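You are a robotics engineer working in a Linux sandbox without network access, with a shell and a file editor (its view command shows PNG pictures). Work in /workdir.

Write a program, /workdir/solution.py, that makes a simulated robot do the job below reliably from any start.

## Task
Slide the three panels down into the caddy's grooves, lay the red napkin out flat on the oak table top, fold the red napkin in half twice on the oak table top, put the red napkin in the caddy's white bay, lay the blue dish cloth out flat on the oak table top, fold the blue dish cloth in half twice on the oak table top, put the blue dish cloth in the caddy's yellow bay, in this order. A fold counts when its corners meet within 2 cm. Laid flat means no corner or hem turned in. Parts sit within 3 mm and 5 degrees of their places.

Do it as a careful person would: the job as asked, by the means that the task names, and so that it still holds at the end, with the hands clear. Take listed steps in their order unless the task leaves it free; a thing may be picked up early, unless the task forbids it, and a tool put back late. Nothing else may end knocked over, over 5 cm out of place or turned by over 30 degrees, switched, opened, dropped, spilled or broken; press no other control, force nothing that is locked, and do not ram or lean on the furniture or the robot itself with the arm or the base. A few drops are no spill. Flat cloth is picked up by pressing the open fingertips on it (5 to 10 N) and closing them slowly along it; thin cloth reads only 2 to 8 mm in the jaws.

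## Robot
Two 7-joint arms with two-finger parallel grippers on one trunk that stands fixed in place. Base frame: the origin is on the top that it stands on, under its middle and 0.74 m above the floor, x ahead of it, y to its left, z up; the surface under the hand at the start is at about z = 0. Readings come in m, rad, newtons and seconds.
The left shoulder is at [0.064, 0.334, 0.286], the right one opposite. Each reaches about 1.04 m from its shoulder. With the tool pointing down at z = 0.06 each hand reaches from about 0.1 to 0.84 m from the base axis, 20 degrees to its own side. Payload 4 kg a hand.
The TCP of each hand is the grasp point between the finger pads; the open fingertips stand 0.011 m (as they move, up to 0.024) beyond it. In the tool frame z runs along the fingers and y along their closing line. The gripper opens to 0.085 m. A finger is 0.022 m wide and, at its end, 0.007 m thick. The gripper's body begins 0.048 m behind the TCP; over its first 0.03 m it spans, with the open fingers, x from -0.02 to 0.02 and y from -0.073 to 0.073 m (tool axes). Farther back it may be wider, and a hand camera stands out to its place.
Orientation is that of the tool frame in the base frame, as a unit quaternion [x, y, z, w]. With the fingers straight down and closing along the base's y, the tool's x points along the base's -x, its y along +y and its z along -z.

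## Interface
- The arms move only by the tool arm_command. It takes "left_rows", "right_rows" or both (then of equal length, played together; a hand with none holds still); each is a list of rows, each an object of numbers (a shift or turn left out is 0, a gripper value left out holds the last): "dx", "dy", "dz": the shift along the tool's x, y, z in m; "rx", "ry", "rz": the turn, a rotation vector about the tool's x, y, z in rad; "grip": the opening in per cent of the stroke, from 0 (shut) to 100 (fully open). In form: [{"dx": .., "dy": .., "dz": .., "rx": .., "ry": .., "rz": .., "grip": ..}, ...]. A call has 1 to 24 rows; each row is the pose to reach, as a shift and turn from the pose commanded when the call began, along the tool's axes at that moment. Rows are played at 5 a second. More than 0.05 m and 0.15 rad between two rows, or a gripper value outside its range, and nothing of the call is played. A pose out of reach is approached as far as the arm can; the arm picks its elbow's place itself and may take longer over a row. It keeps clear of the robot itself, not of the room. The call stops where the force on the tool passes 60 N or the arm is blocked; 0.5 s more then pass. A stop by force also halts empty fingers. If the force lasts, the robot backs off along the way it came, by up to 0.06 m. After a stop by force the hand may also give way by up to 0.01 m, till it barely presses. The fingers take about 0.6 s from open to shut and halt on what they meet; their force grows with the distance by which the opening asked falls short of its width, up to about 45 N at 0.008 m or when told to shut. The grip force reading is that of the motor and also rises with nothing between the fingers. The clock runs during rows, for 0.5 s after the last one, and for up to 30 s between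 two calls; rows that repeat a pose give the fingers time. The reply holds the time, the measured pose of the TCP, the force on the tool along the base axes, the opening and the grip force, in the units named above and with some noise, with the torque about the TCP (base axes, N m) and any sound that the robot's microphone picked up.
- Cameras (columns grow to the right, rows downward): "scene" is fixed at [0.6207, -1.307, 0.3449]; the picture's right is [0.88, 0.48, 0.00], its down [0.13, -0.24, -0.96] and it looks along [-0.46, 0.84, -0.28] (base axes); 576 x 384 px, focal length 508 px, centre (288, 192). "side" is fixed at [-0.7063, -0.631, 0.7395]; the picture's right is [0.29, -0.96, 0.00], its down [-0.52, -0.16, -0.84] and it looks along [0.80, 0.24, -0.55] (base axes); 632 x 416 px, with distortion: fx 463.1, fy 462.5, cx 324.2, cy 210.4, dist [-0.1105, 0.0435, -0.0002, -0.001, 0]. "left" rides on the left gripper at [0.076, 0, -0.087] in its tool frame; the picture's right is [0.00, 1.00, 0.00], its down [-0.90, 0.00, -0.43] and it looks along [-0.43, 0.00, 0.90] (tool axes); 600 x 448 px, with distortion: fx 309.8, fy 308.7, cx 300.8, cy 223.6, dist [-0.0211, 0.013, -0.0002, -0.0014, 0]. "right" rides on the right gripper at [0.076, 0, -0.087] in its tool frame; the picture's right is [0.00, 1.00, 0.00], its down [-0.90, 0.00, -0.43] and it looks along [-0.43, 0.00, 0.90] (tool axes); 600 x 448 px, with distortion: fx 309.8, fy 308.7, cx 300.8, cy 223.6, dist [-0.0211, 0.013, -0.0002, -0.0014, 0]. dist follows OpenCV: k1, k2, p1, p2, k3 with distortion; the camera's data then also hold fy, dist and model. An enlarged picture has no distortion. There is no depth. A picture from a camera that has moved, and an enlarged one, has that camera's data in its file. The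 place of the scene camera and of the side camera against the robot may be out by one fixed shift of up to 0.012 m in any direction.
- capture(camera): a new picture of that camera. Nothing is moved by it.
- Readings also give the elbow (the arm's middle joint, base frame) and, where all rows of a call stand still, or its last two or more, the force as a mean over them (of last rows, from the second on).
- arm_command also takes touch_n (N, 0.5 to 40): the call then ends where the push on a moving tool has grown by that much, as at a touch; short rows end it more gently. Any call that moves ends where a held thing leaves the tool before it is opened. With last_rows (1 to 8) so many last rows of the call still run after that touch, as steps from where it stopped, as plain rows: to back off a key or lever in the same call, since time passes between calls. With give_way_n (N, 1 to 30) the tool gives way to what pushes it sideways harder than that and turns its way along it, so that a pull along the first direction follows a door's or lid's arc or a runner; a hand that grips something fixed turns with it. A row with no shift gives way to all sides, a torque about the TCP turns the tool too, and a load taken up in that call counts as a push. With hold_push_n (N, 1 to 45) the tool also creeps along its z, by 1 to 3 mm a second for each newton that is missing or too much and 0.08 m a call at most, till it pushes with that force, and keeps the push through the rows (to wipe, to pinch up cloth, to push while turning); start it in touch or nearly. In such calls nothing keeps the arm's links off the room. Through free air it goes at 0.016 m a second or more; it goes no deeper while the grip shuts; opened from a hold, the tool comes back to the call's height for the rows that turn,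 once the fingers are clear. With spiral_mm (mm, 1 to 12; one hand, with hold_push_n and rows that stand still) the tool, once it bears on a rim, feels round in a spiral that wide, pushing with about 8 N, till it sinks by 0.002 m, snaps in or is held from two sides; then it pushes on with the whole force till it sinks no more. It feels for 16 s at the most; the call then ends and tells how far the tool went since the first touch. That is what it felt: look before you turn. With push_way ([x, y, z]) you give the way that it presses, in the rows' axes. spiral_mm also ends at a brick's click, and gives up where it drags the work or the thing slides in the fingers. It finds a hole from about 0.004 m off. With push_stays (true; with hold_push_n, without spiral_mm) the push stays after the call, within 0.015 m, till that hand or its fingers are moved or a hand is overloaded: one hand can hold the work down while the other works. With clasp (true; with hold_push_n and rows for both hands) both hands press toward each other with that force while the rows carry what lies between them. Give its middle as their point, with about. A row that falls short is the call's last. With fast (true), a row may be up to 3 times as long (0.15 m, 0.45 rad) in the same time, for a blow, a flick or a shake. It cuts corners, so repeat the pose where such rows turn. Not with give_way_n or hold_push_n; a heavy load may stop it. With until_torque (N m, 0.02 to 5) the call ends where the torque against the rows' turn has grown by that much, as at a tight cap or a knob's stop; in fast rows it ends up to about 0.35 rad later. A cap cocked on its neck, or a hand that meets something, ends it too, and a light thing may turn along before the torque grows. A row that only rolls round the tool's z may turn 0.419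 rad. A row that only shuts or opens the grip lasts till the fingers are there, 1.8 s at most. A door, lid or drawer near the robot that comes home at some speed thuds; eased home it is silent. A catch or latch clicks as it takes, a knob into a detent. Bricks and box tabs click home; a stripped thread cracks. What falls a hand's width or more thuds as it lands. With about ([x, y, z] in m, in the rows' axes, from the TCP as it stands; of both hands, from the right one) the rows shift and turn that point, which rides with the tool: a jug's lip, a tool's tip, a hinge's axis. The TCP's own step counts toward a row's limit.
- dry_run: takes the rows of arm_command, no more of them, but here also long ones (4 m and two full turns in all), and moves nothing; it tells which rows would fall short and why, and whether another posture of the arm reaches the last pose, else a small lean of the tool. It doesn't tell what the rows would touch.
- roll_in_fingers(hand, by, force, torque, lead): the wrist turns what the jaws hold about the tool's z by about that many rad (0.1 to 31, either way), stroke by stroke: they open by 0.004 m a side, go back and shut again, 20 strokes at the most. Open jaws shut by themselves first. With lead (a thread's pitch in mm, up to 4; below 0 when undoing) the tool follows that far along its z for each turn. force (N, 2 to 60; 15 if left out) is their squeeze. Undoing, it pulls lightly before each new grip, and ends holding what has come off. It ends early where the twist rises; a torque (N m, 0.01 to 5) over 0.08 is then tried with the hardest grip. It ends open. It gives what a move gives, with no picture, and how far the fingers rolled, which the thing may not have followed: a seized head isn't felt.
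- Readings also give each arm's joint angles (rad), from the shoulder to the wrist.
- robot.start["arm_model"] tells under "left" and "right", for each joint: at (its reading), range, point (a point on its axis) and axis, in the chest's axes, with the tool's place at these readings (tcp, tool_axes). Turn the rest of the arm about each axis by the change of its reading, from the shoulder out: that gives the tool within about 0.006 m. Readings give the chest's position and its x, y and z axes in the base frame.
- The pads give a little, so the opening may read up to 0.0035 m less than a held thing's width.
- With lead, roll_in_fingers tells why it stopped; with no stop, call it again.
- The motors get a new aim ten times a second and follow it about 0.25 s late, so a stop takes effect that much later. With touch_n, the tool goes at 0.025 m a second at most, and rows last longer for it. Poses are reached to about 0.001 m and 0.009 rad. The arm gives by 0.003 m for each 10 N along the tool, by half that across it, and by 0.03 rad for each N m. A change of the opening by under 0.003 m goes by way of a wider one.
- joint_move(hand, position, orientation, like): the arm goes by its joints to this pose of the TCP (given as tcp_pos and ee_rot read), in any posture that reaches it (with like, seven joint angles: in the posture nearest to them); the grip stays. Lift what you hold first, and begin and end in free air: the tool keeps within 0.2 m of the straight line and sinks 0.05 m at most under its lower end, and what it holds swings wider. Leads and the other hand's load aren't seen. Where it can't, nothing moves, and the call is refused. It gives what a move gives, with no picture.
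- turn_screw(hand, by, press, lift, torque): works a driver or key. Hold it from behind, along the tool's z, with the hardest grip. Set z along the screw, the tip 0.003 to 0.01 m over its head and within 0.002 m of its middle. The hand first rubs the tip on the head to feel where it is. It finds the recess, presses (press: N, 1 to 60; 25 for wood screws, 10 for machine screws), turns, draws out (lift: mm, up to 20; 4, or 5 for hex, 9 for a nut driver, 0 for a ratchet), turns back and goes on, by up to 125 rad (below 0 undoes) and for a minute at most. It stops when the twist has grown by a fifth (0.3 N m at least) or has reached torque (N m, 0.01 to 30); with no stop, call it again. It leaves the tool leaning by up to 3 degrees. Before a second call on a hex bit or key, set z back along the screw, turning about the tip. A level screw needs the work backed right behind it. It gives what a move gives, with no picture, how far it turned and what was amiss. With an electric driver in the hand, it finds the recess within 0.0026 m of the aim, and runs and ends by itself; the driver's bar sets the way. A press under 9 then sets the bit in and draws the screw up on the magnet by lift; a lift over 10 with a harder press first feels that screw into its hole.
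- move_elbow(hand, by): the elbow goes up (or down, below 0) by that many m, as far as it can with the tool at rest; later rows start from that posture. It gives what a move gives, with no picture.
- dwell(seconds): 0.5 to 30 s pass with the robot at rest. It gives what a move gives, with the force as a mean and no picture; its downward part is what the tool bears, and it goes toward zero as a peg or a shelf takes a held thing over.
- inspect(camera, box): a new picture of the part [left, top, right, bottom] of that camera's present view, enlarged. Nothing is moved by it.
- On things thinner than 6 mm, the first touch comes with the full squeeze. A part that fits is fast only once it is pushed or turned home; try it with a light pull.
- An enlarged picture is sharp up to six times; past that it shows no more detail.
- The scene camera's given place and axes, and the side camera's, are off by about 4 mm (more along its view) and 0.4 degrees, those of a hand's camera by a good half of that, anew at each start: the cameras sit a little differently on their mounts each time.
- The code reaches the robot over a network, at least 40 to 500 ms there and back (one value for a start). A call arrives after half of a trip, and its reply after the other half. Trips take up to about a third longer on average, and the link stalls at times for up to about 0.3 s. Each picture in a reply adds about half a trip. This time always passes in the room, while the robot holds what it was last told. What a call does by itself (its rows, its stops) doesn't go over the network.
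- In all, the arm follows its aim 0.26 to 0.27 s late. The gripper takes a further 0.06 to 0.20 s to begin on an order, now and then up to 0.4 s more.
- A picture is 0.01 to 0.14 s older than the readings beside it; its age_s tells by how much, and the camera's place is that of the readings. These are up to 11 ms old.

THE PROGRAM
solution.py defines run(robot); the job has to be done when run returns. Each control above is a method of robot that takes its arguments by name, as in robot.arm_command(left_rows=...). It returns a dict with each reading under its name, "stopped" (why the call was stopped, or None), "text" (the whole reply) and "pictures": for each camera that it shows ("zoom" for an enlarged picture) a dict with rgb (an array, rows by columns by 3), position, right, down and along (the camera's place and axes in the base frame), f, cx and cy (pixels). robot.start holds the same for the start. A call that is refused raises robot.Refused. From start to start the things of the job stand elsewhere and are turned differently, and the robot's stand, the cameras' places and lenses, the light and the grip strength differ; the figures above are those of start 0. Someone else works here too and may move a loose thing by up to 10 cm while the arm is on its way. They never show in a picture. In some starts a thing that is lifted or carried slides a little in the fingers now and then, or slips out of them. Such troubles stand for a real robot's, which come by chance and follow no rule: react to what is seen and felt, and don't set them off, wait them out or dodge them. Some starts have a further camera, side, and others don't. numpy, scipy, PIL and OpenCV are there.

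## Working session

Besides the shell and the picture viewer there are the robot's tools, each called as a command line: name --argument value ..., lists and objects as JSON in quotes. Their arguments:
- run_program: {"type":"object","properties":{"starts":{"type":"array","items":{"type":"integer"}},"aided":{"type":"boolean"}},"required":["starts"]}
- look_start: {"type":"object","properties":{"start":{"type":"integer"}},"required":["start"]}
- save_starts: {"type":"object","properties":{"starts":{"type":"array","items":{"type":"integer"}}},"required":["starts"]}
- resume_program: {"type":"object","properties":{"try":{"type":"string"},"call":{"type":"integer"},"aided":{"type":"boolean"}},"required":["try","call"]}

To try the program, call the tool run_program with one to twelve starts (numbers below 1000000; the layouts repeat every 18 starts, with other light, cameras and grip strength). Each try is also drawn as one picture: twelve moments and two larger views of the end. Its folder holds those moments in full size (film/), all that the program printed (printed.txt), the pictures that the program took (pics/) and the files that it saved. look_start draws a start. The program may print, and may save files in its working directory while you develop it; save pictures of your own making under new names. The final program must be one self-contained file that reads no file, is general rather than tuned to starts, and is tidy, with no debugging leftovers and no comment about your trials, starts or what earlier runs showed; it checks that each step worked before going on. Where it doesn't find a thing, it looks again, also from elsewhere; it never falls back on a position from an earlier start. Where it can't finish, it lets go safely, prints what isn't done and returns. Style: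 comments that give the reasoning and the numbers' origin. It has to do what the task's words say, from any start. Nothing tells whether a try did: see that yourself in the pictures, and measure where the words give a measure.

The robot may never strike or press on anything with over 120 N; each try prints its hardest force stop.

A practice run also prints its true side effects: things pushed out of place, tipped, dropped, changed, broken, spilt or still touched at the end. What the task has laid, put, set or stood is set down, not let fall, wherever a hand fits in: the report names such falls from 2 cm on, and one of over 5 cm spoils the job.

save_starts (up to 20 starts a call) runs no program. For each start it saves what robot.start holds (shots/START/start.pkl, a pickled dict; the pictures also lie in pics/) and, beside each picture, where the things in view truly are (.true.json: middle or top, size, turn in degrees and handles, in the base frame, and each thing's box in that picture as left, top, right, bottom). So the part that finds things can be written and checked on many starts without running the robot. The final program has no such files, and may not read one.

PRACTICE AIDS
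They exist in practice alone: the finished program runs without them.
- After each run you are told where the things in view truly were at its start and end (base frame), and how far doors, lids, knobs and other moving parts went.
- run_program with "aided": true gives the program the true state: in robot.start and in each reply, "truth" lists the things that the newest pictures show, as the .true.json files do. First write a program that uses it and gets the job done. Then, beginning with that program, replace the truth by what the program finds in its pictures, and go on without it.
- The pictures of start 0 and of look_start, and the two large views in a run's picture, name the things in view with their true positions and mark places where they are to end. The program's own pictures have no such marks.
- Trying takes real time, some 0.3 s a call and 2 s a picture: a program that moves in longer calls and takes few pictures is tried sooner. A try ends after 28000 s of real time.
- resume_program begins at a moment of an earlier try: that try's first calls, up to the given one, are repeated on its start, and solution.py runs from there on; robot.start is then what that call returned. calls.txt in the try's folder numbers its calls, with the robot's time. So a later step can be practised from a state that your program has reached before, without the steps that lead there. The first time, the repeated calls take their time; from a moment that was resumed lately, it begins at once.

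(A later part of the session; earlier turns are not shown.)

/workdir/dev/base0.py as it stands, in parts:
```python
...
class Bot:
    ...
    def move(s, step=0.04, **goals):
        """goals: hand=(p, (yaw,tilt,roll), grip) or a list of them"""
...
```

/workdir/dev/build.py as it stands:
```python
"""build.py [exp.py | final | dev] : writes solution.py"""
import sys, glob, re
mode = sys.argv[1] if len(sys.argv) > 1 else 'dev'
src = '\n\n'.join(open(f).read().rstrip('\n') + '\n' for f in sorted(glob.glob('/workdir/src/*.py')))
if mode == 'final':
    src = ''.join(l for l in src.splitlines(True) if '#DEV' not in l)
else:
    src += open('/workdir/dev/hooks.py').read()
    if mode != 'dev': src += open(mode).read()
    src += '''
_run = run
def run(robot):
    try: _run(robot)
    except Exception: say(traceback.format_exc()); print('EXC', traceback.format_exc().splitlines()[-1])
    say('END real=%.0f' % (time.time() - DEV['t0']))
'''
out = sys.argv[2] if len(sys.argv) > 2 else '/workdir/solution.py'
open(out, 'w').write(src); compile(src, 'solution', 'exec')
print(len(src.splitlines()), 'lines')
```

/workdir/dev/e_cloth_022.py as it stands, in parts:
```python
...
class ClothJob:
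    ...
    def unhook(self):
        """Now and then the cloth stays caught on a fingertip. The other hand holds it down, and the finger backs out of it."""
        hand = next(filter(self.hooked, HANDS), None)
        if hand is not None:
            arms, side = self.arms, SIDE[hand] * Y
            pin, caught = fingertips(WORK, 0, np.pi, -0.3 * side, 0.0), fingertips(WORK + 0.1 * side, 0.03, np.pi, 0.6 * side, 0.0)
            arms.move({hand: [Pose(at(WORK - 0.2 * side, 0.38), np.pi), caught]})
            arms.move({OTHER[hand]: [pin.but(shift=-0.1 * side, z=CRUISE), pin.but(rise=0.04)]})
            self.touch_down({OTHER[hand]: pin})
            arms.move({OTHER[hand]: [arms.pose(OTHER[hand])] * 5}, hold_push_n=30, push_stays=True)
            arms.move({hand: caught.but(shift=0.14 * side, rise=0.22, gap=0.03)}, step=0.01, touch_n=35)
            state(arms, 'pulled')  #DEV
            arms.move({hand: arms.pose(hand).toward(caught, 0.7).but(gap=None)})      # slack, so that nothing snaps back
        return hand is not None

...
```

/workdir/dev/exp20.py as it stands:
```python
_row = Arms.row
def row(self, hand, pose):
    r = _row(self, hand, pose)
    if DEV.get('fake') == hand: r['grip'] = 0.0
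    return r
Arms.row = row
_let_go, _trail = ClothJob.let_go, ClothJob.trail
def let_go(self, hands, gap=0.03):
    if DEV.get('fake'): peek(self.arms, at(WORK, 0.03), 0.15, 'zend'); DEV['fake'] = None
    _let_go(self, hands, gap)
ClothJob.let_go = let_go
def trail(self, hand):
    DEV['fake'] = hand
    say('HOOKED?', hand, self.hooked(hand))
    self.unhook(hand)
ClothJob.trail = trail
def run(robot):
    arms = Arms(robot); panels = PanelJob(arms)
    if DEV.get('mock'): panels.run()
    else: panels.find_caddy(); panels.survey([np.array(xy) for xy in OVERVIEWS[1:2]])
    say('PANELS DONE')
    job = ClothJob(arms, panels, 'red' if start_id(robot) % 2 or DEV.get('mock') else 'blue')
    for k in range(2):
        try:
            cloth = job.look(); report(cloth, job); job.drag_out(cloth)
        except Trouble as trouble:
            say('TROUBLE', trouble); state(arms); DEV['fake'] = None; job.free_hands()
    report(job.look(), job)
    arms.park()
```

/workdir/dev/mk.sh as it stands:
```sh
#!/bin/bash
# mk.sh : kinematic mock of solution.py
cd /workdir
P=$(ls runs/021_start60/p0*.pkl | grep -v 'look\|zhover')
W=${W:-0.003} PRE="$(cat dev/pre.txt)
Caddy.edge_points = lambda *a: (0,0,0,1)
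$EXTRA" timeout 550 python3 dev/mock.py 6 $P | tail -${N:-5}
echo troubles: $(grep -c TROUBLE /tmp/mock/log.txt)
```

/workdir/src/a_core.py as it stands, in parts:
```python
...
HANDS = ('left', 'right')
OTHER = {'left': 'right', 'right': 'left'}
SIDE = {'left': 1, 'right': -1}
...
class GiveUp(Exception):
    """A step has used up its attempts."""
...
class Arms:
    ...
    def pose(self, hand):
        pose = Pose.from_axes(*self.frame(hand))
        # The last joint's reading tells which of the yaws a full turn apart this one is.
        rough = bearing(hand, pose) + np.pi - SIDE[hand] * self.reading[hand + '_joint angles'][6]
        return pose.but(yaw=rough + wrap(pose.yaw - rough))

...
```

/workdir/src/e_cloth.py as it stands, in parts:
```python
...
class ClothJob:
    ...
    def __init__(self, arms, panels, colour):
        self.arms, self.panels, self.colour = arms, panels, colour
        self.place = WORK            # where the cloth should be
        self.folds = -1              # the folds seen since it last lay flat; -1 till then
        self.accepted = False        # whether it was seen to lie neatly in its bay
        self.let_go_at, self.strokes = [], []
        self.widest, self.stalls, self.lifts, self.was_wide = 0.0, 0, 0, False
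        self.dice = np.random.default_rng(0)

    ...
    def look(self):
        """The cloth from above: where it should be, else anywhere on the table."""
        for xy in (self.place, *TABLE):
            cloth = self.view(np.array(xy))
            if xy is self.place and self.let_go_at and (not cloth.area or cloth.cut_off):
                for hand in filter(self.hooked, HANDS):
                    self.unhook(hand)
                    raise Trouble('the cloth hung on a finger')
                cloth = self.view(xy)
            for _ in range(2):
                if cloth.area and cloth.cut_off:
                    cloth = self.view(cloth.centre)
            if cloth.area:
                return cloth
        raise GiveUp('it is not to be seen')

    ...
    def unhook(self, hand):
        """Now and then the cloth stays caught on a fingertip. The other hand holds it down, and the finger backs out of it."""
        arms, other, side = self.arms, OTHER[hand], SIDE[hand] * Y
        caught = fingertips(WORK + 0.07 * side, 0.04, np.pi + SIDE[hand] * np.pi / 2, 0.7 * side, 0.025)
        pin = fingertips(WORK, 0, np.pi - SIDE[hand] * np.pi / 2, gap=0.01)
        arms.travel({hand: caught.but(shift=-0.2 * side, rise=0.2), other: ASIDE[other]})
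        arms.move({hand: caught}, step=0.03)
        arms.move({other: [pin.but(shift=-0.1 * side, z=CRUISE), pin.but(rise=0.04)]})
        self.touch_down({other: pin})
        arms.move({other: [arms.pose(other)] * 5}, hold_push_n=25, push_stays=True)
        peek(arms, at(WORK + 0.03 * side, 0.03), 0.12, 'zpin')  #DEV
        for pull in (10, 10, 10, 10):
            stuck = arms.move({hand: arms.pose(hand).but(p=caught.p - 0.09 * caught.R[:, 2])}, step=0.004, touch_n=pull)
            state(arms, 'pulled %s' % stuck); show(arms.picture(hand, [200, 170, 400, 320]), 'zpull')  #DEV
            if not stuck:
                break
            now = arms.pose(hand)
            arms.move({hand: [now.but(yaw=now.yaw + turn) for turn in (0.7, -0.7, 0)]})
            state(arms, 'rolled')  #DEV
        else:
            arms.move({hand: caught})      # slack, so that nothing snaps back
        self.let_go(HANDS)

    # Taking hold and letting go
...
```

View /workdir/dev/v/a.jpg

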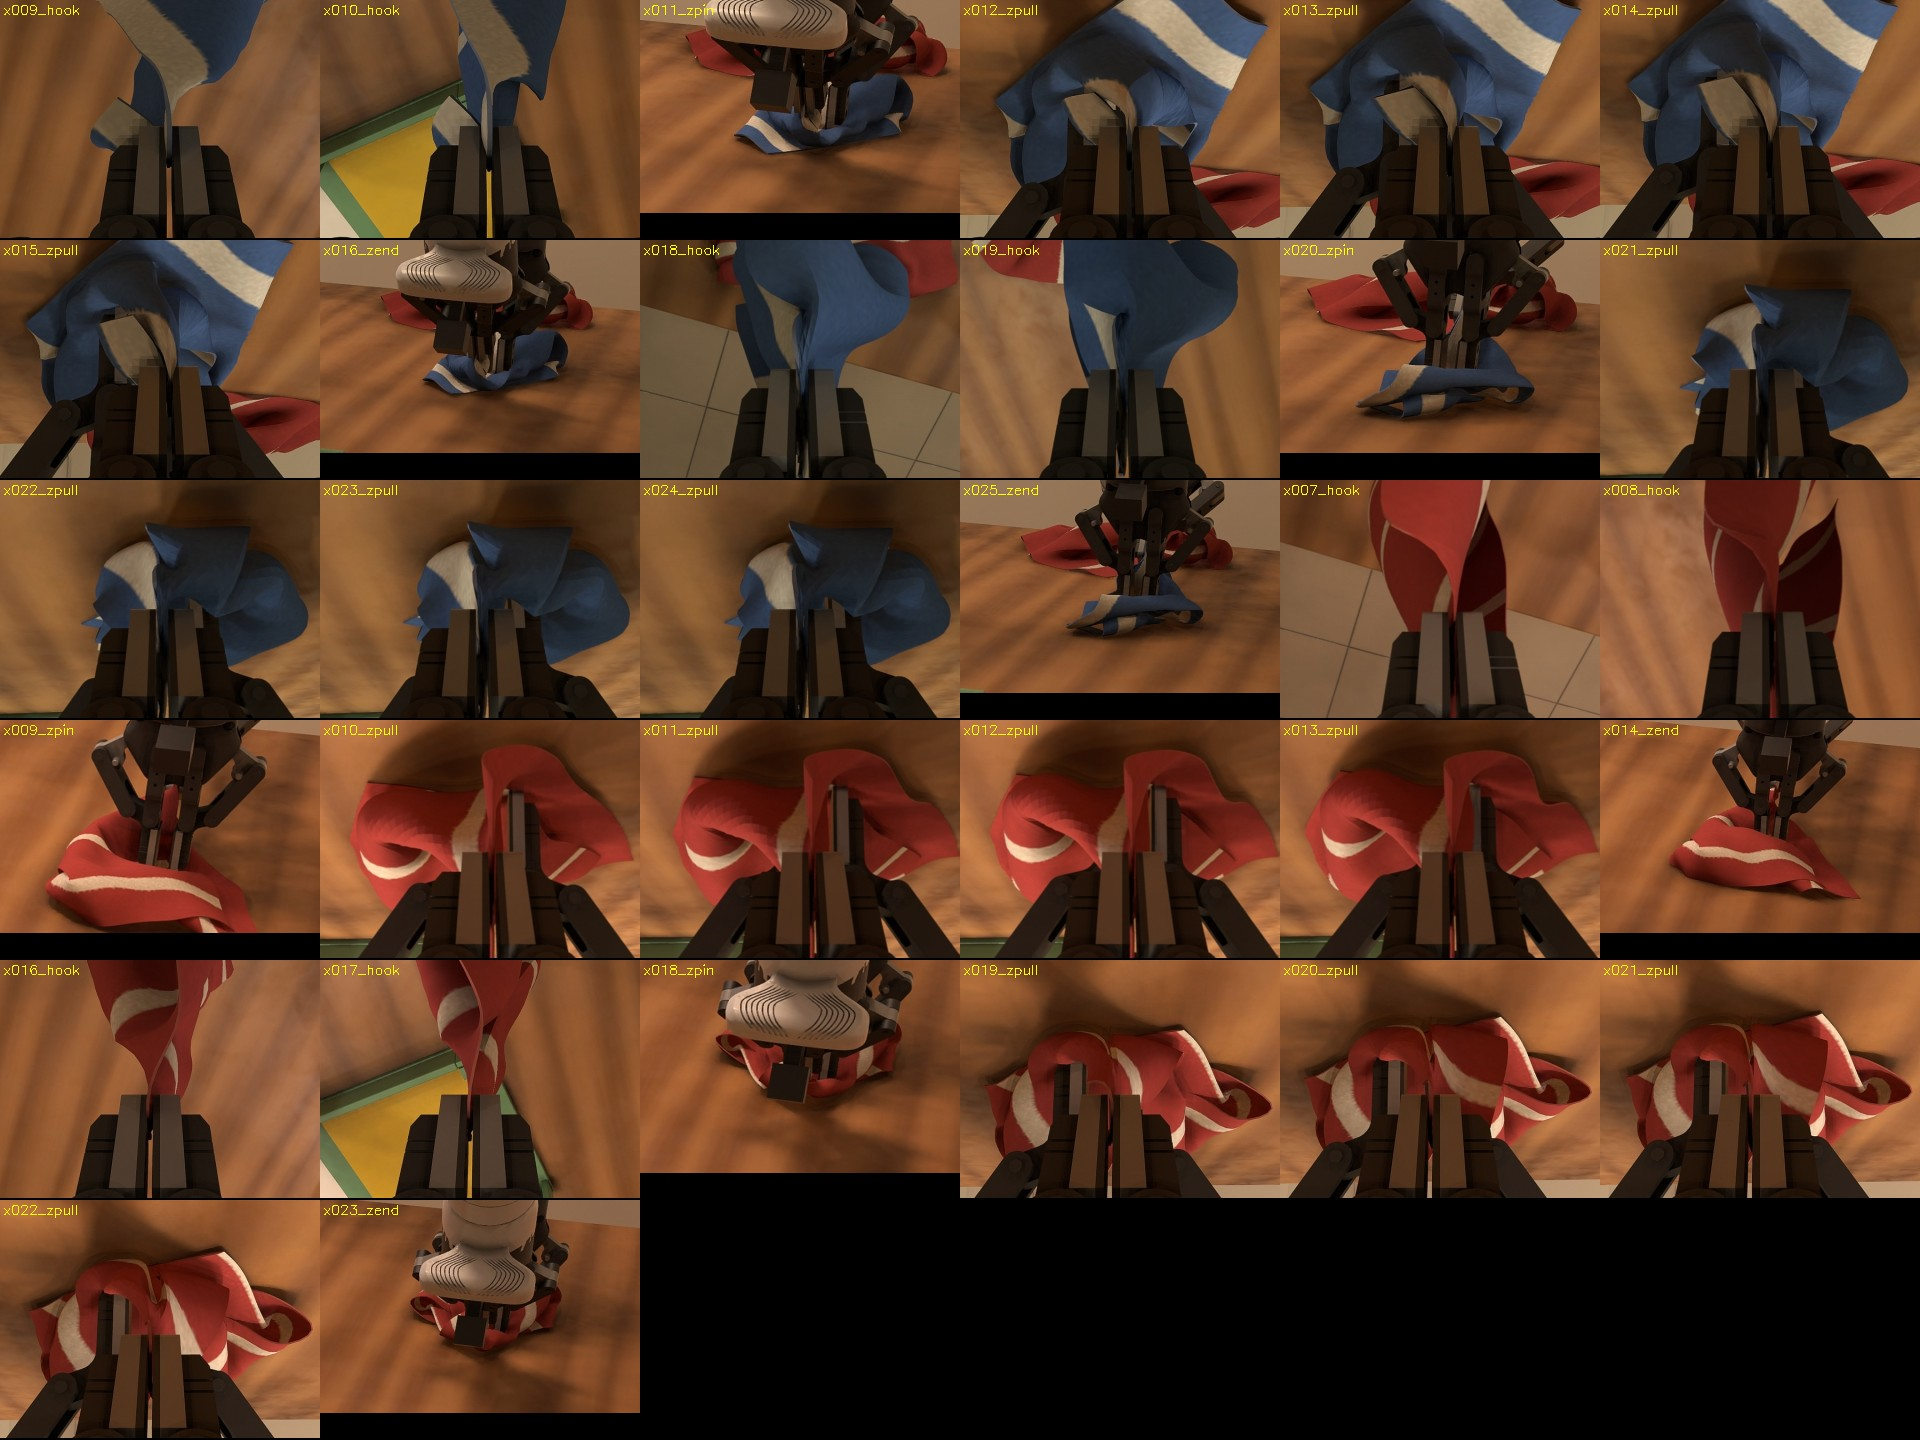

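```bash
cd /workdir; python3 - <<'EOF'
p='/workdir/src/e_cloth.py'; s=open(p).read()
s=s.replace("hold_push_n=25, push_stays=True","hold_push_n=30, push_stays=True")
s=s.replace("for pull in (10, 10, 10, 10):","for pull in (12, 20, 28, 36):")
s=s.replace('''            arms.move({hand: caught})      # slack, so that nothing snaps back
''','''            arms.move({hand: caught})      # slack, so that nothing snaps back
        arms.move({other: [arms.pose(other)] * 8}, hold_push_n=1)
''')
s=s.replace('''        arms, other, side = self.arms, OTHER[hand], SIDE[hand] * Y
        caught =''','''        arms, other, side = self.arms, OTHER[hand], SIDE[hand] * Y
        self.hooks += 1
        caught =''')
s=s.replace('''                for hand in filter(self.hooked, HANDS):
                    self.unhook(hand)
''','''                for hand in filter(self.hooked, HANDS):
                    if self.hooks == 6:
                        raise GiveUp('it stays caught on a finger')
                    self.unhook(hand)
''')
s=s.replace("self.widest, self.stalls, self.lifts, self.was_wide = 0.0, 0, 0, False","self.widest, self.was_wide = 0.0, False\n        self.stalls, self.lifts, self.hooks = 0, 0, 0")
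open(p,'w').write(s)
EOF
cat > dev/exp21.py <<'EOF'
DEV['limit'] = 5000
EOF
python3 dev/build.py dev/exp20.py; EXTRA="DEV['mock']=1" dev/mk.sh; python3 dev/build.py dev/exp21.py; dev/mk.sh; grep -v 'pinched\|taut' /tmp/mock/log.txt | cut -c1-130 | head -40; cat dev/t23.py | head -40
```

```text
1871 lines
#40 t=80 HOOKED? right True
#49 t=104 pulled False real=1 l [0.41, 0.0, 0.025] w0.0100 F[0.4, 0.9, -0.4] j-0.1 | r [0.41, -0.143, 0.127] w0.0030 F[0.6, -0.1, 0.5] j0.6
#56 t=113 RESULT 014_red folds -1 A728 s 269 264 271 276 m 20 4 2 3 b 24 8 12 9 g2
#57 t=116 END real=1

troubles: 0
1843 lines
#368 t=822 pinched real=8 l [0.454, 0.061, 0.068] w0.0030 F[0.4, 0.9, -0.4] j-0.1 | r [0.475, -0.009, 0.032] w0.0030 F[0.6, -0.1, 0.5] j0.6
#371 t=829 taken real=8 l [0.43, 0.219, 0.17] w0.0250 F[0.4, 0.9, -0.4] j-0.1 | r [0.475, -0.009, 0.22] w0.0030 F[0.6, -0.1, 0.5] j0.6
#375 t=835 hover 1
#376 t=839 in bay real=8 l [0.4, 0.24, 0.3] w0.0850 F[0.4, 0.9, -0.4] j-0.1 | r [0.274, -0.587, 0.044] w0.0030 F[0.6, -0.1, 0.5] j0.6

troubles: 0
#0 t=0 PANELS DONE
#7 t=14 RESULT 002_red folds -1 A214 
#18 t=38 RESULT 003_reddrag folds -1 A422 
#31 t=73 RESULT 004_redspread folds -1 A728 s 269 264 271 276 m 20 4 2 3 b 24 8 12 9 g2
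#44 t=106 RESULT 005_redflip folds -1 A737 s 274 274 269 276 m 17 12 15 5 b 24 13 15 10 g2
#62 t=147 RESULT 006_redplough folds -1 A739 s 272 273 273 272 m 5 11 17 6 b 21 11 15 10 g3
#70 t=162 RESULT 007_reddraw folds -1 A742 s 273 273 273 272 m 6 11 16 4 b 21 10 16 8 g3
#78 t=180 RESULT 008_redplough folds -1 A747 s 272 275 275 271 m 5 11 6 5 b 19 12 14 8 g3
#86 t=197 RESULT 009_reddraw folds 0 A748 s 272 274 276 272 m 5 10 4 5 b 19 12 11 9 g3
#92 t=214 lifted real=2 l [0.525, -0.13, 0.186] w0.0030 F[0.4, 0.9, -0.4] j-0.1 | r [0.295, -0.13, 0.186] w0.0030 F[0.6, -0.1, 0.5
#99 t=232 RESULT 011_redfold1 folds 1 A381 s 278 139 277 136 m 8 6 -0 1 b 16 11 6 8 g2
#109 t=252 lifted real=3 l [0.28, 0.059, 0.187] w0.0030 F[0.4, 0.9, -0.4] j-0.1 | r [0.28, -0.032, 0.187] w0.0030 F[0.6, -0.1, 0.5
#115 t=263 RESULT 014_redfold2 folds 2 A190 s 138 133 139 140 m 2 3 -0 5 b 8 9 8 10 g2
#126 t=286 taken real=3 l [0.414, 0.217, 0.17] w0.0250 F[0.4, 0.9, -0.4] j-0.1 | r [0.479, -0.005, 0.22] w0.0030 F[0.6, -0.1, 0.5]
#130 t=292 hover 1
#131 t=296 in bay real=3 l [0.4, 0.24, 0.3] w0.0850 F[0.4, 0.9, -0.4] j-0.1 | r [0.08, -0.606, 0.044] w0.0030 F[0.6, -0.1, 0.5] j0
#136 t=306 BAY extent 82 sides 131 137 middle [-0.006, -0.002]
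#136 t=306 STEP DONE
#149 t=325 RESULT 023_blue folds -1 A275 
#160 t=351 RESULT 024_bluedrag folds -1 A274 
#171 t=374 RESULT 025_bluespread folds -1 A613 
#183 t=405 RESULT 026_bluespread folds -1 A766 s 276 274 275 281 m 2 -0 7 15 b 9 6 9 28 g1
#195 t=436 RESULT 027_blueflip folds -1 A696 s 263 278 245 275 m 12 2 11 5 b 10 7 15 8 g2
#218 t=488 RESULT 028_bluehems folds -1 A697 s 259 277 246 277 m 11 1 9 7 b 13 7 15 9 g2
#226 t=505 RESULT 029_blueplough folds -1 A696 s 260 279 244 276 m 11 2 10 7 b 13 8 13 8 g2
#238 t=536 RESULT 030_blueflip folds -1 A727 s 267 290 284 260 m 3 11 19 40 b 9 10 8 45 g16
#252 t=570 RESULT 031_blueplough folds -1 A774 s 276 278 281 281 m 5 11 7 14 b 9 10 8 20 g10
#265 t=595 RESULT 032_bluedraw folds -1 A773 s 275 276 282 281 m 5 10 7 15 b 8 30 9 17 g12
#278 t=622 RESULT 033_blueplough folds -1 A780 s 277 277 282 281 m 6 11 7 7 b 9 11 9 11 g14
#290 t=649 RESULT 034_blueflip folds -1 A720 s 261 274 263 274 m 3 7 3 10 b 9 21 7 27 g2
#303 t=675 RESULT 035_blueplough folds -1 A729 s 273 272 258 275 m 4 5 1 5 b 11 11 7 14 g2
#315 t=706 RESULT 036_blueflip folds -1 A749 s 271 267 277 281 m 8 -0 16 8 b 13 9 26 10 g2
#323 t=723 RESULT 037_blueplough folds -1 A762 s 274 274 276 279 m 7 2 8 7 b 13 9 22 9 g2
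#331 t=740 RESULT 038_bluedraw folds 0 A763 s 274 274 275 280 m 7 2 3 6 b 13 10 12 7 g2
#337 t=758 lifted real=7 l [0.525, -0.13, 0.188] w0.0030 F[0.4, 0.9, -0.4] j-0.1 | r [0.295, -0.13, 0.188] w0.0030 F[0.6, -0.1, 0.
#344 t=775 RESULT 040_bluefold1 folds 1 A400 s 280 140 283 142 m 6 5 1 2 b 12 13 9 7 g1
#354 t=796 lifted real=8 l [0.28, 0.061, 0.189] w0.0030 F[0.4, 0.9, -0.4] j-0.1 | r [0.28, -0.034, 0.189] w0.0030 F[0.6, -0.1, 0.5
#360 t=807 RESULT 043_bluefold2 folds 2 A197 s 145 137 136 142 m 5 2 1 5 b 9 11 9 11 g2
#371 t=829 taken real=8 l [0.43, 0.219, 0.17] w0.0250 F[0.4, 0.9, -0.4] j-0.1 | r [0.475, -0.009, 0.22] w0.0030 F[0.6, -0.1, 0.5] 
#375 t=835 hover 1
exec(open('/workdir/dev/mock2.py').read())
m.Caddy.edge_points = lambda *a: (0, 0, 0, 1)
for deg in (-40, -20, -8, 0, 8, 20, 40):
  for off in ((0, 0), (0.04, 0.03), (-0.04, -0.04)):
    a, job = new(None, 'red' if deg < 0 else 'blue'); c = m.WORK + off; job.spread = lambda *a: print('NOPLAN', end=' ')
    job.panels.caddy.bay = lambda colour: np.array([0.08, -0.53]) if colour == 'red' else np.array([0.3, -0.57])
    print(deg, off, end=' ')
    for folds, (p, q) in enumerate(((0.275, 0.275), (0.275, 0.137), (0.137, 0.137))):
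        t = a.reading['clock']; job.folds = folds
        try:
            (job.fold if folds < 2 else job.put_away)(Fake(np.radians(deg), p, q, c)); a.look_down('right', m.WORK, 0.6, np.pi); print('ok%.0f' % (a.reading['clock'] - t), end=' ')
        except m.Trouble as e: print('TROUBLE', e, end=' ')
    print()
a, job = new(); job.folds = 2
_s = job.shut
def sh(poses, **k): print({h: (round(p.yaw, 2), p.lean.round(2)) for h, p in poses.items()}); _s(poses, **k)
job.shut = sh; job.put_away(Fake(0, .137, .137)); print(a.pose('right').yaw, a.pose('right').lean)
```

```bash
cd /workdir; W=0.009 N=3 dev/mk.sh; grep -A12 'fold2' /tmp/mock/log.txt | cut -c1-150 | head -16
```

```text
#141 t=315 hook share right 0.0
#169 t=362 END real=4

troubles: 1
#117 t=267 RESULT 014_redfold2 folds 2 A190 s 138 133 139 140 m 2 3 -0 5 b 8 9 8 10 g2
#122 t=276 pinched real=3 l [0.446, 0.06, 0.028] w0.0090 F[0.4, 0.9, -0.4] j-0.1 | r [0.478, -0.003, 0.068] w0.0600 F[0.6, -0.1, 0.5] j0.6
#125 t=282 pinched real=3 l [0.452, 0.061, 0.068] w0.0090 F[0.4, 0.9, -0.4] j-0.1 | r [0.479, -0.005, 0.032] w0.0090 F[0.6, -0.1, 0.5] j0.6
#127 t=287 pinched real=3 l [0.452, 0.061, 0.076] w0.0090 F[0.4, 0.9, -0.4] j-0.1 | r [0.479, -0.005, 0.032] w0.0090 F[0.6, -0.1, 0.5] j0.6
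#129 t=291 pinched real=3 l [0.452, 0.061, 0.084] w0.0090 F[0.4, 0.9, -0.4] j-0.1 | r [0.479, -0.005, 0.032] w0.0090 F[0.6, -0.1, 0.5] j0.6
#132 t=298 taken real=3 l [0.414, 0.217, 0.17] w0.0250 F[0.4, 0.9, -0.4] j-0.1 | r [0.479, -0.005, 0.22] w0.0090 F[0.6, -0.1, 0.5] j0.6
#132 t=298 TROUBLE the inner layers are not held
#132 t=298  real=3 l [0.414, 0.217, 0.17] w0.0250 F[0.4, 0.9, -0.4] j-0.1 | r [0.479, -0.005, 0.22] w0.0090 F[0.6, -0.1, 0.5] j0.6
#139 t=311 hook share left 0.0
#141 t=315 hook share right 0.0
#169 t=362 END real=4
```

run_program --starts '[96,97,98,99,100,101,102,103,104,105,106,107]'

```text
start 96: the program ran to its end; ended at 2037 s after 785 calls; force stops 0; side effects: none; picture: runs/026_start96/film.png
truly, at the start (base frame, m): linen caddy middle [0.198, -0.524, 0.02], turned -83.0 degrees; caddy panel middle [0.097, -0.75, 0.043], turned -6.0 degrees; caddy panel middle [0.092, -0.795, 0.043], turned -6.0 degrees; caddy panel middle [0.087, -0.841, 0.043], turned -6.0 degrees; red napkin middle [0.336, 0.238, 0.016]; oak table top top [0.33, -0.28, 0.0], turned 90.0 degrees; caddy's white bay top [0.102, -0.536, 0.008], turned -83.0 degrees; blue dish cloth middle [0.331, -0.828, 0.02]; caddy's yellow bay top [0.295, -0.512, 0.008], turned -83.0 degrees
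truly, at the end (base frame, m): linen caddy middle [0.202, -0.526, 0.02], turned -83.0 degrees; caddy panel middle [0.009, -0.55, 0.041], turned -83.0 degrees; caddy panel middle [0.202, -0.526, 0.041], turned -83.0 degrees; caddy panel middle [0.396, -0.502, 0.041], turned -83.0 degrees; red napkin middle [0.391, -0.008, 0.002]; oak table top top [0.33, -0.28, 0.0], turned 90.0 degrees; caddy's white bay top [0.106, -0.538, 0.008], turned -83.0 degrees; blue dish cloth middle [0.331, -0.828, 0.02]; caddy's yellow bay top [0.299, -0.514, 0.008], turned -83.0 degrees
truly, parts that move: white praline box left side turns from 90 (shut) to 0 (open) degrees: 0 at the start, 0 to 0 on the way, 0 at the end; white praline box left front ear turns from 90 (shut) to 0 (open) degrees: -0 at the start, -0 to -0 on the way, -0 at the end; white praline box left back ear turns from 90 (shut) to 0 (open) degrees: 0 at the start, 0 to 0 on the way, 0 at the end; white praline box inner wall turns from 90 (shut) to 0 (open) degrees: 0 at the start, 0 to 0 on the way, 0 at the end; white praline box wall top turns from 90 (shut) to 0 (open) degrees: -0 at the start, -0 to -0 on the way, -0 at the end; white praline box front wall turns from 90 (shut) to 0 (open) degrees: -0 at the start, -0 to -0 on the way, -0 at the end; white praline box right front ear turns from 90 (shut) to 0 (open) degrees: -0 at the start, -0 to -0 on the way, -0 at the end; door lever turns from 0 (shut) to 40 (open) degrees: -0 at the start, -0 to -0 on the way, -0 at the end
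Stopped, as time. Not done: laying out, folding and putting away the red napkin; laying out, folding and putting away the blue dish cloth; making sure that the red napkin still lies folded in its bay.

start 97: the program ran to its end; ended at 1897 s after 741 calls; force stops 0; side effects: none; picture: runs/026_start97/film.png
truly, at the start (base frame, m): linen caddy middle [0.2, -0.545, 0.02], turned -90.0 degrees; caddy panel middle [0.069, -0.743, 0.043], turned 7.0 degrees; caddy panel middle [0.075, -0.789, 0.043], turned 7.0 degrees; caddy panel middle [0.081, -0.834, 0.043], turned 7.0 degrees; red napkin middle [0.372, 0.271, 0.013]; oak table top top [0.33, -0.28, 0.0], turned 90.0 degrees; caddy's white bay top [0.103, -0.544, 0.008], turned -90.0 degrees; blue dish cloth middle [0.347, -0.847, 0.022]; caddy's yellow bay top [0.298, -0.545, 0.008], turned -90.0 degrees
truly, at the end (base frame, m): linen caddy middle [0.198, -0.546, 0.02], turned -90.0 degrees; caddy panel middle [0.003, -0.545, 0.041], turned -90.0 degrees; caddy panel middle [0.199, -0.547, 0.041], turned -90.0 degrees; caddy panel middle [0.393, -0.547, 0.041], turned -90.0 degrees; red napkin middle [0.416, -0.001, 0.002]; oak table top top [0.33, -0.28, 0.0], turned 90.0 degrees; caddy's white bay top [0.101, -0.546, 0.008], turned -90.0 degrees; blue dish cloth middle [0.347, -0.847, 0.022]; caddy's yellow bay top [0.296, -0.547, 0.008], turned -90.0 degrees
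truly, parts that move: door lever turns from 0 (shut) to 40 (open) degrees: -0 at the start, -0 to -0 on the way, -0 at the end
Stopped, as time. Not done: laying out, folding and putting away the red napkin; laying out, folding and putting away the blue dish cloth; making sure that the red napkin still lies folded in its bay.

start 98: the program ran to its end; ended at 2137 s after 787 calls; force stops 0; side effects: none; picture: runs/026_start98/film.png
truly, at the start (base frame, m): linen caddy middle [0.185, -0.554, 0.02], turned -88.0 degrees; caddy panel middle [0.076, -0.759, 0.043], turned 9.0 degrees; caddy panel middle [0.083, -0.804, 0.043], turned 9.0 degrees; caddy panel middle [0.091, -0.85, 0.043], turned 9.0 degrees; red napkin middle [0.335, 0.287, 0.014]; oak table top top [0.33, -0.28, 0.0], turned 90.0 degrees; caddy's white bay top [0.088, -0.558, 0.008], turned -88.0 degrees; blue dish cloth middle [0.362, -0.831, 0.015]; caddy's yellow bay top [0.283, -0.55, 0.008], turned -88.0 degrees
truly, at the end (base frame, m): linen caddy middle [0.187, -0.555, 0.02], turned -88.0 degrees; caddy panel middle [-0.008, -0.563, 0.041], turned -88.0 degrees; caddy panel middle [0.187, -0.555, 0.041], turned -88.0 degrees; caddy panel middle [0.382, -0.547, 0.041], turned -88.0 degrees; red napkin middle [0.409, -0.016, 0.002]; oak table top top [0.33, -0.28, 0.0], turned 90.0 degrees; caddy's white bay top [0.089, -0.559, 0.008], turned -88.0 degrees; blue dish cloth middle [0.362, -0.831, 0.015]; caddy's yellow bay top [0.284, -0.551, 0.008], turned -88.0 degrees
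truly, parts that move: door lever turns from 0 (shut) to 40 (open) degrees: -0 at the start, -0 to -0 on the way, -0 at the end
Stopped, as time. Not done: laying out, folding and putting away the red napkin; laying out, folding and putting away the blue dish cloth; making sure that the red napkin still lies folded in its bay.

start 99: the program ran to its end; ended at 1229 s after 475 calls; force stops 0; side effects: none; picture: runs/026_start99/film.png
truly, at the start (base frame, m): linen caddy middle [0.174, -0.564, 0.02], turned -86.0 degrees; caddy panel middle [0.054, -0.779, 0.043], turned 1.0 degrees; caddy panel middle [0.055, -0.825, 0.043], turned 1.0 degrees; caddy panel middle [0.056, -0.871, 0.043], turned 1.0 degrees; red napkin middle [0.415, 0.24, 0.015]; oak table top top [0.33, -0.28, 0.0], turned 90.0 degrees; caddy's white bay top [0.076, -0.571, 0.008], turned -86.0 degrees; blue dish cloth middle [0.315, -0.844, 0.018]; caddy's yellow bay top [0.271, -0.557, 0.008], turned -86.0 degrees
truly, at the end (base frame, m): linen caddy middle [0.17, -0.567, 0.02], turned -86.0 degrees; caddy panel middle [-0.025, -0.58, 0.041], turned -86.0 degrees; caddy panel middle [0.171, -0.568, 0.041], turned -86.0 degrees; caddy panel middle [0.365, -0.555, 0.041], turned -86.0 degrees; red napkin middle [0.066, -0.578, 0.015]; oak table top top [0.33, -0.28, 0.0], turned 90.0 degrees; caddy's white bay top [0.073, -0.574, 0.008], turned -86.0 degrees; blue dish cloth middle [0.258, -0.562, 0.016]; caddy's yellow bay top [0.268, -0.561, 0.008], turned -86.0 degrees
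truly, parts that move: door lever turns from 0 (shut) to 40 (open) degrees: -0 at the start, -0 to -0 on the way, -0 at the end
The job is done.

start 100: the program ran to its end; ended at 2034 s after 815 calls; force stops 0; side effects: none; picture: runs/026_start100/film.png
truly, at the start (base frame, m): linen caddy middle [0.192, -0.543, 0.02], turned -89.0 degrees; caddy panel middle [0.09, -0.777, 0.043], turned -13.0 degrees; caddy panel middle [0.08, -0.822, 0.043], turned -13.0 degrees; caddy panel middle [0.069, -0.867, 0.043], turned -13.0 degrees; red napkin middle [0.359, 0.245, 0.013]; oak table top top [0.33, -0.28, 0.0], turned 90.0 degrees; caddy's white bay top [0.095, -0.545, 0.008], turned -89.0 degrees; blue dish cloth middle [0.346, -0.815, 0.021]; caddy's yellow bay top [0.29, -0.542, 0.008], turned -89.0 degrees
truly, at the end (base frame, m): linen caddy middle [0.196, -0.544, 0.02], turned -88.0 degrees; caddy panel middle [0.001, -0.551, 0.041], turned -88.0 degrees; caddy panel middle [0.196, -0.545, 0.041], turned -88.0 degrees; caddy panel middle [0.391, -0.538, 0.041], turned -88.0 degrees; red napkin middle [0.333, 0.015, 0.004]; oak table top top [0.33, -0.28, 0.0], turned 90.0 degrees; caddy's white bay top [0.098, -0.548, 0.008], turned -88.0 degrees; blue dish cloth middle [0.346, -0.815, 0.021]; caddy's yellow bay top [0.293, -0.541, 0.008], turned -88.0 degrees
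truly, parts that move: white praline box front wall turns from 90 (shut) to 0 (open) degrees: -0 at the start, -0 to -0 on the way, -0 at the end; white praline box right front ear turns from 90 (shut) to 0 (open) degrees: -0 at the start, -0 to -0 on the way, -0 at the end; white praline box right side turns from 90 (shut) to 0 (open) degrees: 0 at the start, 0 to 0 on the way, 0 at the end; white praline box inner wall turns from 90 (shut) to 0 (open) degrees: 0 at the start, 0 to 0 on the way, 0 at the end; door lever turns from 0 (shut) to 40 (open) degrees: -0 at the start, -0 to -0 on the way, -0 at the end; white praline box back wall turns from 90 (shut) to 0 (open) degrees: -0 at the start, -0 to -0 on the way, -0 at the end
Stopped, as time. Not done: laying out, folding and putting away the red napkin; laying out, folding and putting away the blue dish cloth; making sure that the red napkin still lies folded in its bay.

start 101: the program ran to its end; ended at 1472 s after 593 calls; force stops 2, the hardest at 60 N; side effects: linen napkin is still touched; picture: runs/026_start101/film.png
truly, at the start (base frame, m): linen caddy middle [0.185, -0.557, 0.02], turned -88.0 degrees; caddy panel middle [0.09, -0.786, 0.043], turned -18.0 degrees; caddy panel middle [0.076, -0.83, 0.043], turned -18.0 degrees; caddy panel middle [0.062, -0.874, 0.043], turned -18.0 degrees; red napkin middle [0.364, 0.288, 0.015]; oak table top top [0.33, -0.28, 0.0], turned 90.0 degrees; caddy's white bay top [0.087, -0.561, 0.008], turned -88.0 degrees; blue dish cloth middle [0.39, -0.848, 0.019]; caddy's yellow bay top [0.282, -0.554, 0.008], turned -88.0 degrees
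truly, at the end (base frame, m): linen caddy middle [0.185, -0.56, 0.02], turned -88.0 degrees; caddy panel middle [-0.01, -0.566, 0.041], turned -88.0 degrees; caddy panel middle [0.185, -0.56, 0.041], turned -88.0 degrees; caddy panel middle [0.38, -0.554, 0.041], turned -88.0 degrees; red napkin middle [0.433, -0.309, 0.102]; oak table top top [0.33, -0.28, 0.0], turned 90.0 degrees; caddy's white bay top [0.088, -0.563, 0.008], turned -88.0 degrees; blue dish cloth middle [0.39, -0.848, 0.019]; caddy's yellow bay top [0.283, -0.557, 0.008], turned -88.0 degrees
truly, parts that move: white praline box inner wall turns from 90 (shut) to 0 (open) degrees: 0 at the start, 0 to 0 on the way, 0 at the end; white praline box front wall turns from 90 (shut) to 0 (open) degrees: -0 at the start, -0 to -0 on the way, -0 at the end; white praline box wall top turns from 90 (shut) to 0 (open) degrees: -0 at the start, -0 to -0 on the way, -0 at the end; white praline box back wall turns from 90 (shut) to 0 (open) degrees: -0 at the start, -0 to -0 on the way, -0 at the end; white praline box right side turns from 90 (shut) to 0 (open) degrees: 0 at the start, 0 to 0 on the way, 0 at the end; white praline box right front ear turns from 90 (shut) to 0 (open) degrees: -0 at the start, -0 to -0 on the way, -0 at the end; door lever turns from 0 (shut) to 40 (open) degrees: -0 at the start, -0 to -0 on the way, -0 at the end
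Stopped, as it stays caught on a finger. Not done: laying out, folding and putting away the red napkin; laying out, folding and putting away the blue dish cloth; making sure that the red napkin still lies folded in its bay.

start 102: the program ran to its end; ended at 1121 s after 453 calls; force stops 0; side effects: none; picture: runs/026_start102/film.png
truly, at the start (base frame, m): linen caddy middle [0.197, -0.573, 0.02], turned -85.0 degrees; caddy panel middle [0.064, -0.765, 0.043], turned -4.0 degrees; caddy panel middle [0.061, -0.811, 0.043], turned -4.0 degrees; caddy panel middle [0.058, -0.856, 0.043], turned -4.0 degrees; red napkin middle [0.396, 0.182, 0.012]; oak table top top [0.33, -0.28, 0.0], turned 90.0 degrees; caddy's white bay top [0.099, -0.581, 0.008], turned -85.0 degrees; blue dish cloth middle [0.321, -0.875, 0.015]; caddy's yellow bay top [0.294, -0.565, 0.008], turned -85.0 degrees
truly, at the end (base frame, m): linen caddy middle [0.194, -0.574, 0.02], turned -85.0 degrees; caddy panel middle [0.0, -0.591, 0.041], turned -85.0 degrees; caddy panel middle [0.195, -0.574, 0.041], turned -85.0 degrees; caddy panel middle [0.389, -0.557, 0.041], turned -85.0 degrees; red napkin middle [0.09, -0.588, 0.015]; oak table top top [0.33, -0.28, 0.0], turned 90.0 degrees; caddy's white bay top [0.097, -0.582, 0.008], turned -85.0 degrees; blue dish cloth middle [0.285, -0.568, 0.014]; caddy's yellow bay top [0.291, -0.566, 0.008], turned -85.0 degrees
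truly, parts that move: door lever turns from 0 (shut) to 40 (open) degrees: -0 at the start, -0 to -0 on the way, -0 at the end; white praline box front wall turns from 90 (shut) to 0 (open) degrees: -0 at the start, -0 to -0 on the way, -0 at the end; white praline box right front ear turns from 90 (shut) to 0 (open) degrees: -0 at the start, -0 to -0 on the way, -0 at the end; white praline box wall top turns from 90 (shut) to 0 (open) degrees: -0 at the start, -0 to -0 on the way, -0 at the end; white praline box inner wall turns from 90 (shut) to 0 (open) degrees: 0 at the start, 0 to 0 on the way, 0 at the end; white praline box back wall turns from 90 (shut) to 0 (open) degrees: -0 at the start, -0 to -0 on the way, -0 at the end; white praline box right side turns from 90 (shut) to 0 (open) degrees: 0 at the start, 0 to 0 on the way, 0 at the end
The job is done.

start 103: the program ran to its end; ended at 1977 s after 771 calls; force stops 0; side effects: none; picture: runs/026_start103/film.png
truly, at the start (base frame, m): linen caddy middle [0.209, -0.55, 0.02], turned -83.0 degrees; caddy panel middle [0.077, -0.779, 0.043], turned 4.0 degrees; caddy panel middle [0.08, -0.825, 0.043], turned 4.0 degrees; caddy panel middle [0.083, -0.871, 0.043], turned 4.0 degrees; red napkin middle [0.396, 0.241, 0.015]; oak table top top [0.33, -0.28, 0.0], turned 90.0 degrees; caddy's white bay top [0.112, -0.562, 0.008], turned -83.0 degrees; blue dish cloth middle [0.331, -0.828, 0.02]; caddy's yellow bay top [0.306, -0.538, 0.008], turned -83.0 degrees
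truly, at the end (base frame, m): linen caddy middle [0.205, -0.552, 0.02], turned -83.0 degrees; caddy panel middle [0.012, -0.576, 0.041], turned -83.0 degrees; caddy panel middle [0.206, -0.553, 0.041], turned -83.0 degrees; caddy panel middle [0.399, -0.529, 0.041], turned -83.0 degrees; red napkin middle [0.418, 0.019, 0.006]; oak table top top [0.33, -0.28, 0.0], turned 90.0 degrees; caddy's white bay top [0.109, -0.564, 0.008], turned -83.0 degrees; blue dish cloth middle [0.331, -0.828, 0.02]; caddy's yellow bay top [0.302, -0.541, 0.008], turned -83.0 degrees
truly, parts that move: door lever turns from 0 (shut) to 40 (open) degrees: -0 at the start, -0 to -0 on the way, -0 at the end
Stopped, as time. Not done: laying out, folding and putting away the red napkin; laying out, folding and putting away the blue dish cloth; making sure that the red napkin still lies folded in its bay.

start 104: the program ran to its end; ended at 2067 s after 801 calls; force stops 0; side effects: none; picture: runs/026_start104/film.png
truly, at the start (base frame, m): linen caddy middle [0.19, -0.55, 0.02], turned -92.0 degrees; caddy panel middle [0.103, -0.726, 0.043], turned -12.0 degrees; caddy panel middle [0.093, -0.771, 0.043], turned -12.0 degrees; caddy panel middle [0.084, -0.816, 0.043], turned -12.0 degrees; red napkin middle [0.402, 0.253, 0.015]; oak table top top [0.33, -0.28, 0.0], turned 90.0 degrees; caddy's white bay top [0.092, -0.547, 0.008], turned -92.0 degrees; blue dish cloth middle [0.316, -0.839, 0.019]; caddy's yellow bay top [0.287, -0.553, 0.008], turned -92.0 degrees
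truly, at the end (base frame, m): linen caddy middle [0.192, -0.554, 0.02], turned -92.0 degrees; caddy panel middle [-0.002, -0.548, 0.041], turned -92.0 degrees; caddy panel middle [0.192, -0.554, 0.041], turned -92.0 degrees; caddy panel middle [0.388, -0.561, 0.041], turned -92.0 degrees; red napkin middle [0.387, 0.248, 0.019]; oak table top top [0.33, -0.28, 0.0], turned 90.0 degrees; caddy's white bay top [0.095, -0.551, 0.008], turned -92.0 degrees; blue dish cloth middle [0.316, -0.839, 0.019]; caddy's yellow bay top [0.29, -0.557, 0.008], turned -92.0 degrees
truly, parts that move: door lever turns from 0 (shut) to 40 (open) degrees: -0 at the start, -0 to -0 on the way, -0 at the end
Stopped, as time. Not done: laying out, folding and putting away the red napkin; laying out, folding and putting away the blue dish cloth; making sure that the red napkin still lies folded in its bay.

start 105: the program ran to its end; ended at 1916 s after 771 calls; force stops 0; side effects: none; picture: runs/026_start105/film.png
truly, at the start (base frame, m): linen caddy middle [0.165, -0.578, 0.02], turned -84.0 degrees; caddy panel middle [0.089, -0.768, 0.043], turned -14.0 degrees; caddy panel middle [0.078, -0.813, 0.043], turned -14.0 degrees; caddy panel middle [0.067, -0.858, 0.043], turned -14.0 degrees; red napkin middle [0.377, 0.233, 0.015]; oak table top top [0.33, -0.28, 0.0], turned 90.0 degrees; caddy's white bay top [0.068, -0.587, 0.008], turned -84.0 degrees; blue dish cloth middle [0.369, -0.843, 0.024]; caddy's yellow bay top [0.262, -0.568, 0.008], turned -84.0 degrees
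truly, at the end (base frame, m): linen caddy middle [0.166, -0.582, 0.02], turned -83.0 degrees; caddy panel middle [-0.027, -0.605, 0.041], turned -83.0 degrees; caddy panel middle [0.166, -0.582, 0.041], turned -83.0 degrees; caddy panel middle [0.36, -0.559, 0.041], turned -83.0 degrees; red napkin middle [0.576, -0.193, 0.02]; oak table top top [0.33, -0.28, 0.0], turned 90.0 degrees; caddy's white bay top [0.069, -0.594, 0.008], turned -83.0 degrees; blue dish cloth middle [0.369, -0.843, 0.024]; caddy's yellow bay top [0.263, -0.571, 0.008], turned -83.0 degrees
truly, parts that move: white praline box front wall turns from 90 (shut) to 0 (open) degrees: -0 at the start, -0 to -0 on the way, -0 at the end; white praline box right side turns from 90 (shut) to 0 (open) degrees: 0 at the start, 0 to 0 on the way, 0 at the end; white praline box right front ear turns from 90 (shut) to 0 (open) degrees: -0 at the start, -0 to -0 on the way, -0 at the end; white praline box inner wall turns from 90 (shut) to 0 (open) degrees: 0 at the start, 0 to 0 on the way, 0 at the end; door lever turns from 0 (shut) to 40 (open) degrees: -0 at the start, -0 to -0 on the way, -0 at the end; white praline box back wall turns from 90 (shut) to 0 (open) degrees: -0 at the start, -0 to -0 on the way, -0 at the end
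Stopped, as time. Not done: laying out, folding and putting away the red napkin; laying out, folding and putting away the blue dish cloth; making sure that the red napkin still lies folded in its bay.

start 106: the program ran to its end; ended at 2311 s after 933 calls; force stops 0; side effects: none; picture: runs/026_start106/film.png
truly, at the start (base frame, m): linen caddy middle [0.244, -0.529, 0.02], turned 94.0 degrees; caddy panel middle [0.063, -0.76, 0.043], turned -5.0 degrees; caddy panel middle [0.059, -0.805, 0.043], turned -5.0 degrees; caddy panel middle [0.055, -0.851, 0.043], turned -5.0 degrees; red napkin middle [0.365, 0.314, 0.015]; oak table top top [0.33, -0.28, 0.0], turned 90.0 degrees; caddy's white bay top [0.341, -0.522, 0.008], turned 94.0 degrees; blue dish cloth middle [0.331, -0.828, 0.02]; caddy's yellow bay top [0.147, -0.535, 0.008], turned 94.0 degrees
truly, at the end (base frame, m): linen caddy middle [0.244, -0.53, 0.02], turned 94.0 degrees; caddy panel middle [0.049, -0.544, 0.041], turned -86.0 degrees; caddy panel middle [0.244, -0.531, 0.041], turned -86.0 degrees; caddy panel middle [0.439, -0.517, 0.041], turned -86.0 degrees; red napkin middle [0.416, 0.015, 0.001]; oak table top top [0.33, -0.28, 0.0], turned 90.0 degrees; caddy's white bay top [0.341, -0.523, 0.008], turned 94.0 degrees; blue dish cloth middle [0.331, -0.828, 0.02]; caddy's yellow bay top [0.147, -0.537, 0.008], turned 94.0 degrees
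truly, parts that move: door lever turns from 0 (shut) to 40 (open) degrees: -0 at the start, -0 to -0 on the way, -0 at the end
Stopped, as time. Not done: laying out, folding and putting away the red napkin; laying out, folding and putting away the blue dish cloth; making sure that the red napkin still lies folded in its bay.

start 107: the program ran to its end; ended at 1973 s after 778 calls; force stops 0; side effects: none; picture: runs/026_start107/film.png
truly, at the start (base frame, m): linen caddy middle [0.203, -0.545, 0.02], turned 104.0 degrees; caddy panel middle [0.078, -0.748, 0.043], turned 7.0 degrees; caddy panel middle [0.084, -0.793, 0.043], turned 7.0 degrees; caddy panel middle [0.09, -0.839, 0.043], turned 7.0 degrees; red napkin middle [0.287, 0.281, 0.014]; oak table top top [0.33, -0.28, 0.0], turned 90.0 degrees; caddy's white bay top [0.298, -0.521, 0.008], turned 104.0 degrees; blue dish cloth middle [0.331, -0.828, 0.02]; caddy's yellow bay top [0.109, -0.569, 0.008], turned 104.0 degrees
truly, at the end (base frame, m): linen caddy middle [0.202, -0.548, 0.02], turned 104.0 degrees; caddy panel middle [0.013, -0.596, 0.041], turned -76.0 degrees; caddy panel middle [0.203, -0.548, 0.041], turned -76.0 degrees; caddy panel middle [0.392, -0.5, 0.041], turned -76.0 degrees; red napkin middle [0.423, 0.064, 0.01]; oak table top top [0.33, -0.28, 0.0], turned 90.0 degrees; caddy's white bay top [0.297, -0.524, 0.008], turned 104.0 degrees; blue dish cloth middle [0.331, -0.828, 0.02]; caddy's yellow bay top [0.108, -0.572, 0.008], turned 104.0 degrees
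truly, parts that move: white praline box left side turns from 90 (shut) to 0 (open) degrees: 0 at the start, 0 to 0 on the way, 0 at the end; white praline box inner wall turns from 90 (shut) to 0 (open) degrees: 0 at the start, 0 to 0 on the way, 0 at the end; white praline box wall top turns from 90 (shut) to 0 (open) degrees: -0 at the start, -0 to -0 on the way, -0 at the end; white praline box front wall turns from 90 (shut) to 0 (open) degrees: -0 at the start, -0 to -0 on the way, -0 at the end; white praline box right front ear turns from 90 (shut) to 0 (open) degrees: -0 at the start, -0 to -0 on the way, -0 at the end; white praline box left front ear turns from 90 (shut) to 0 (open) degrees: -0 at the start, -0 to -0 on the way, -0 at the end; door lever turns from 0 (shut) to 40 (open) degrees: -0 at the start, -0 to -0 on the way, -0 at the end
Stopped, as time. Not done: laying out, folding and putting away the red napkin; laying out, folding and putting away the blue dish cloth; making sure that the red napkin still lies folded in its bay.
```

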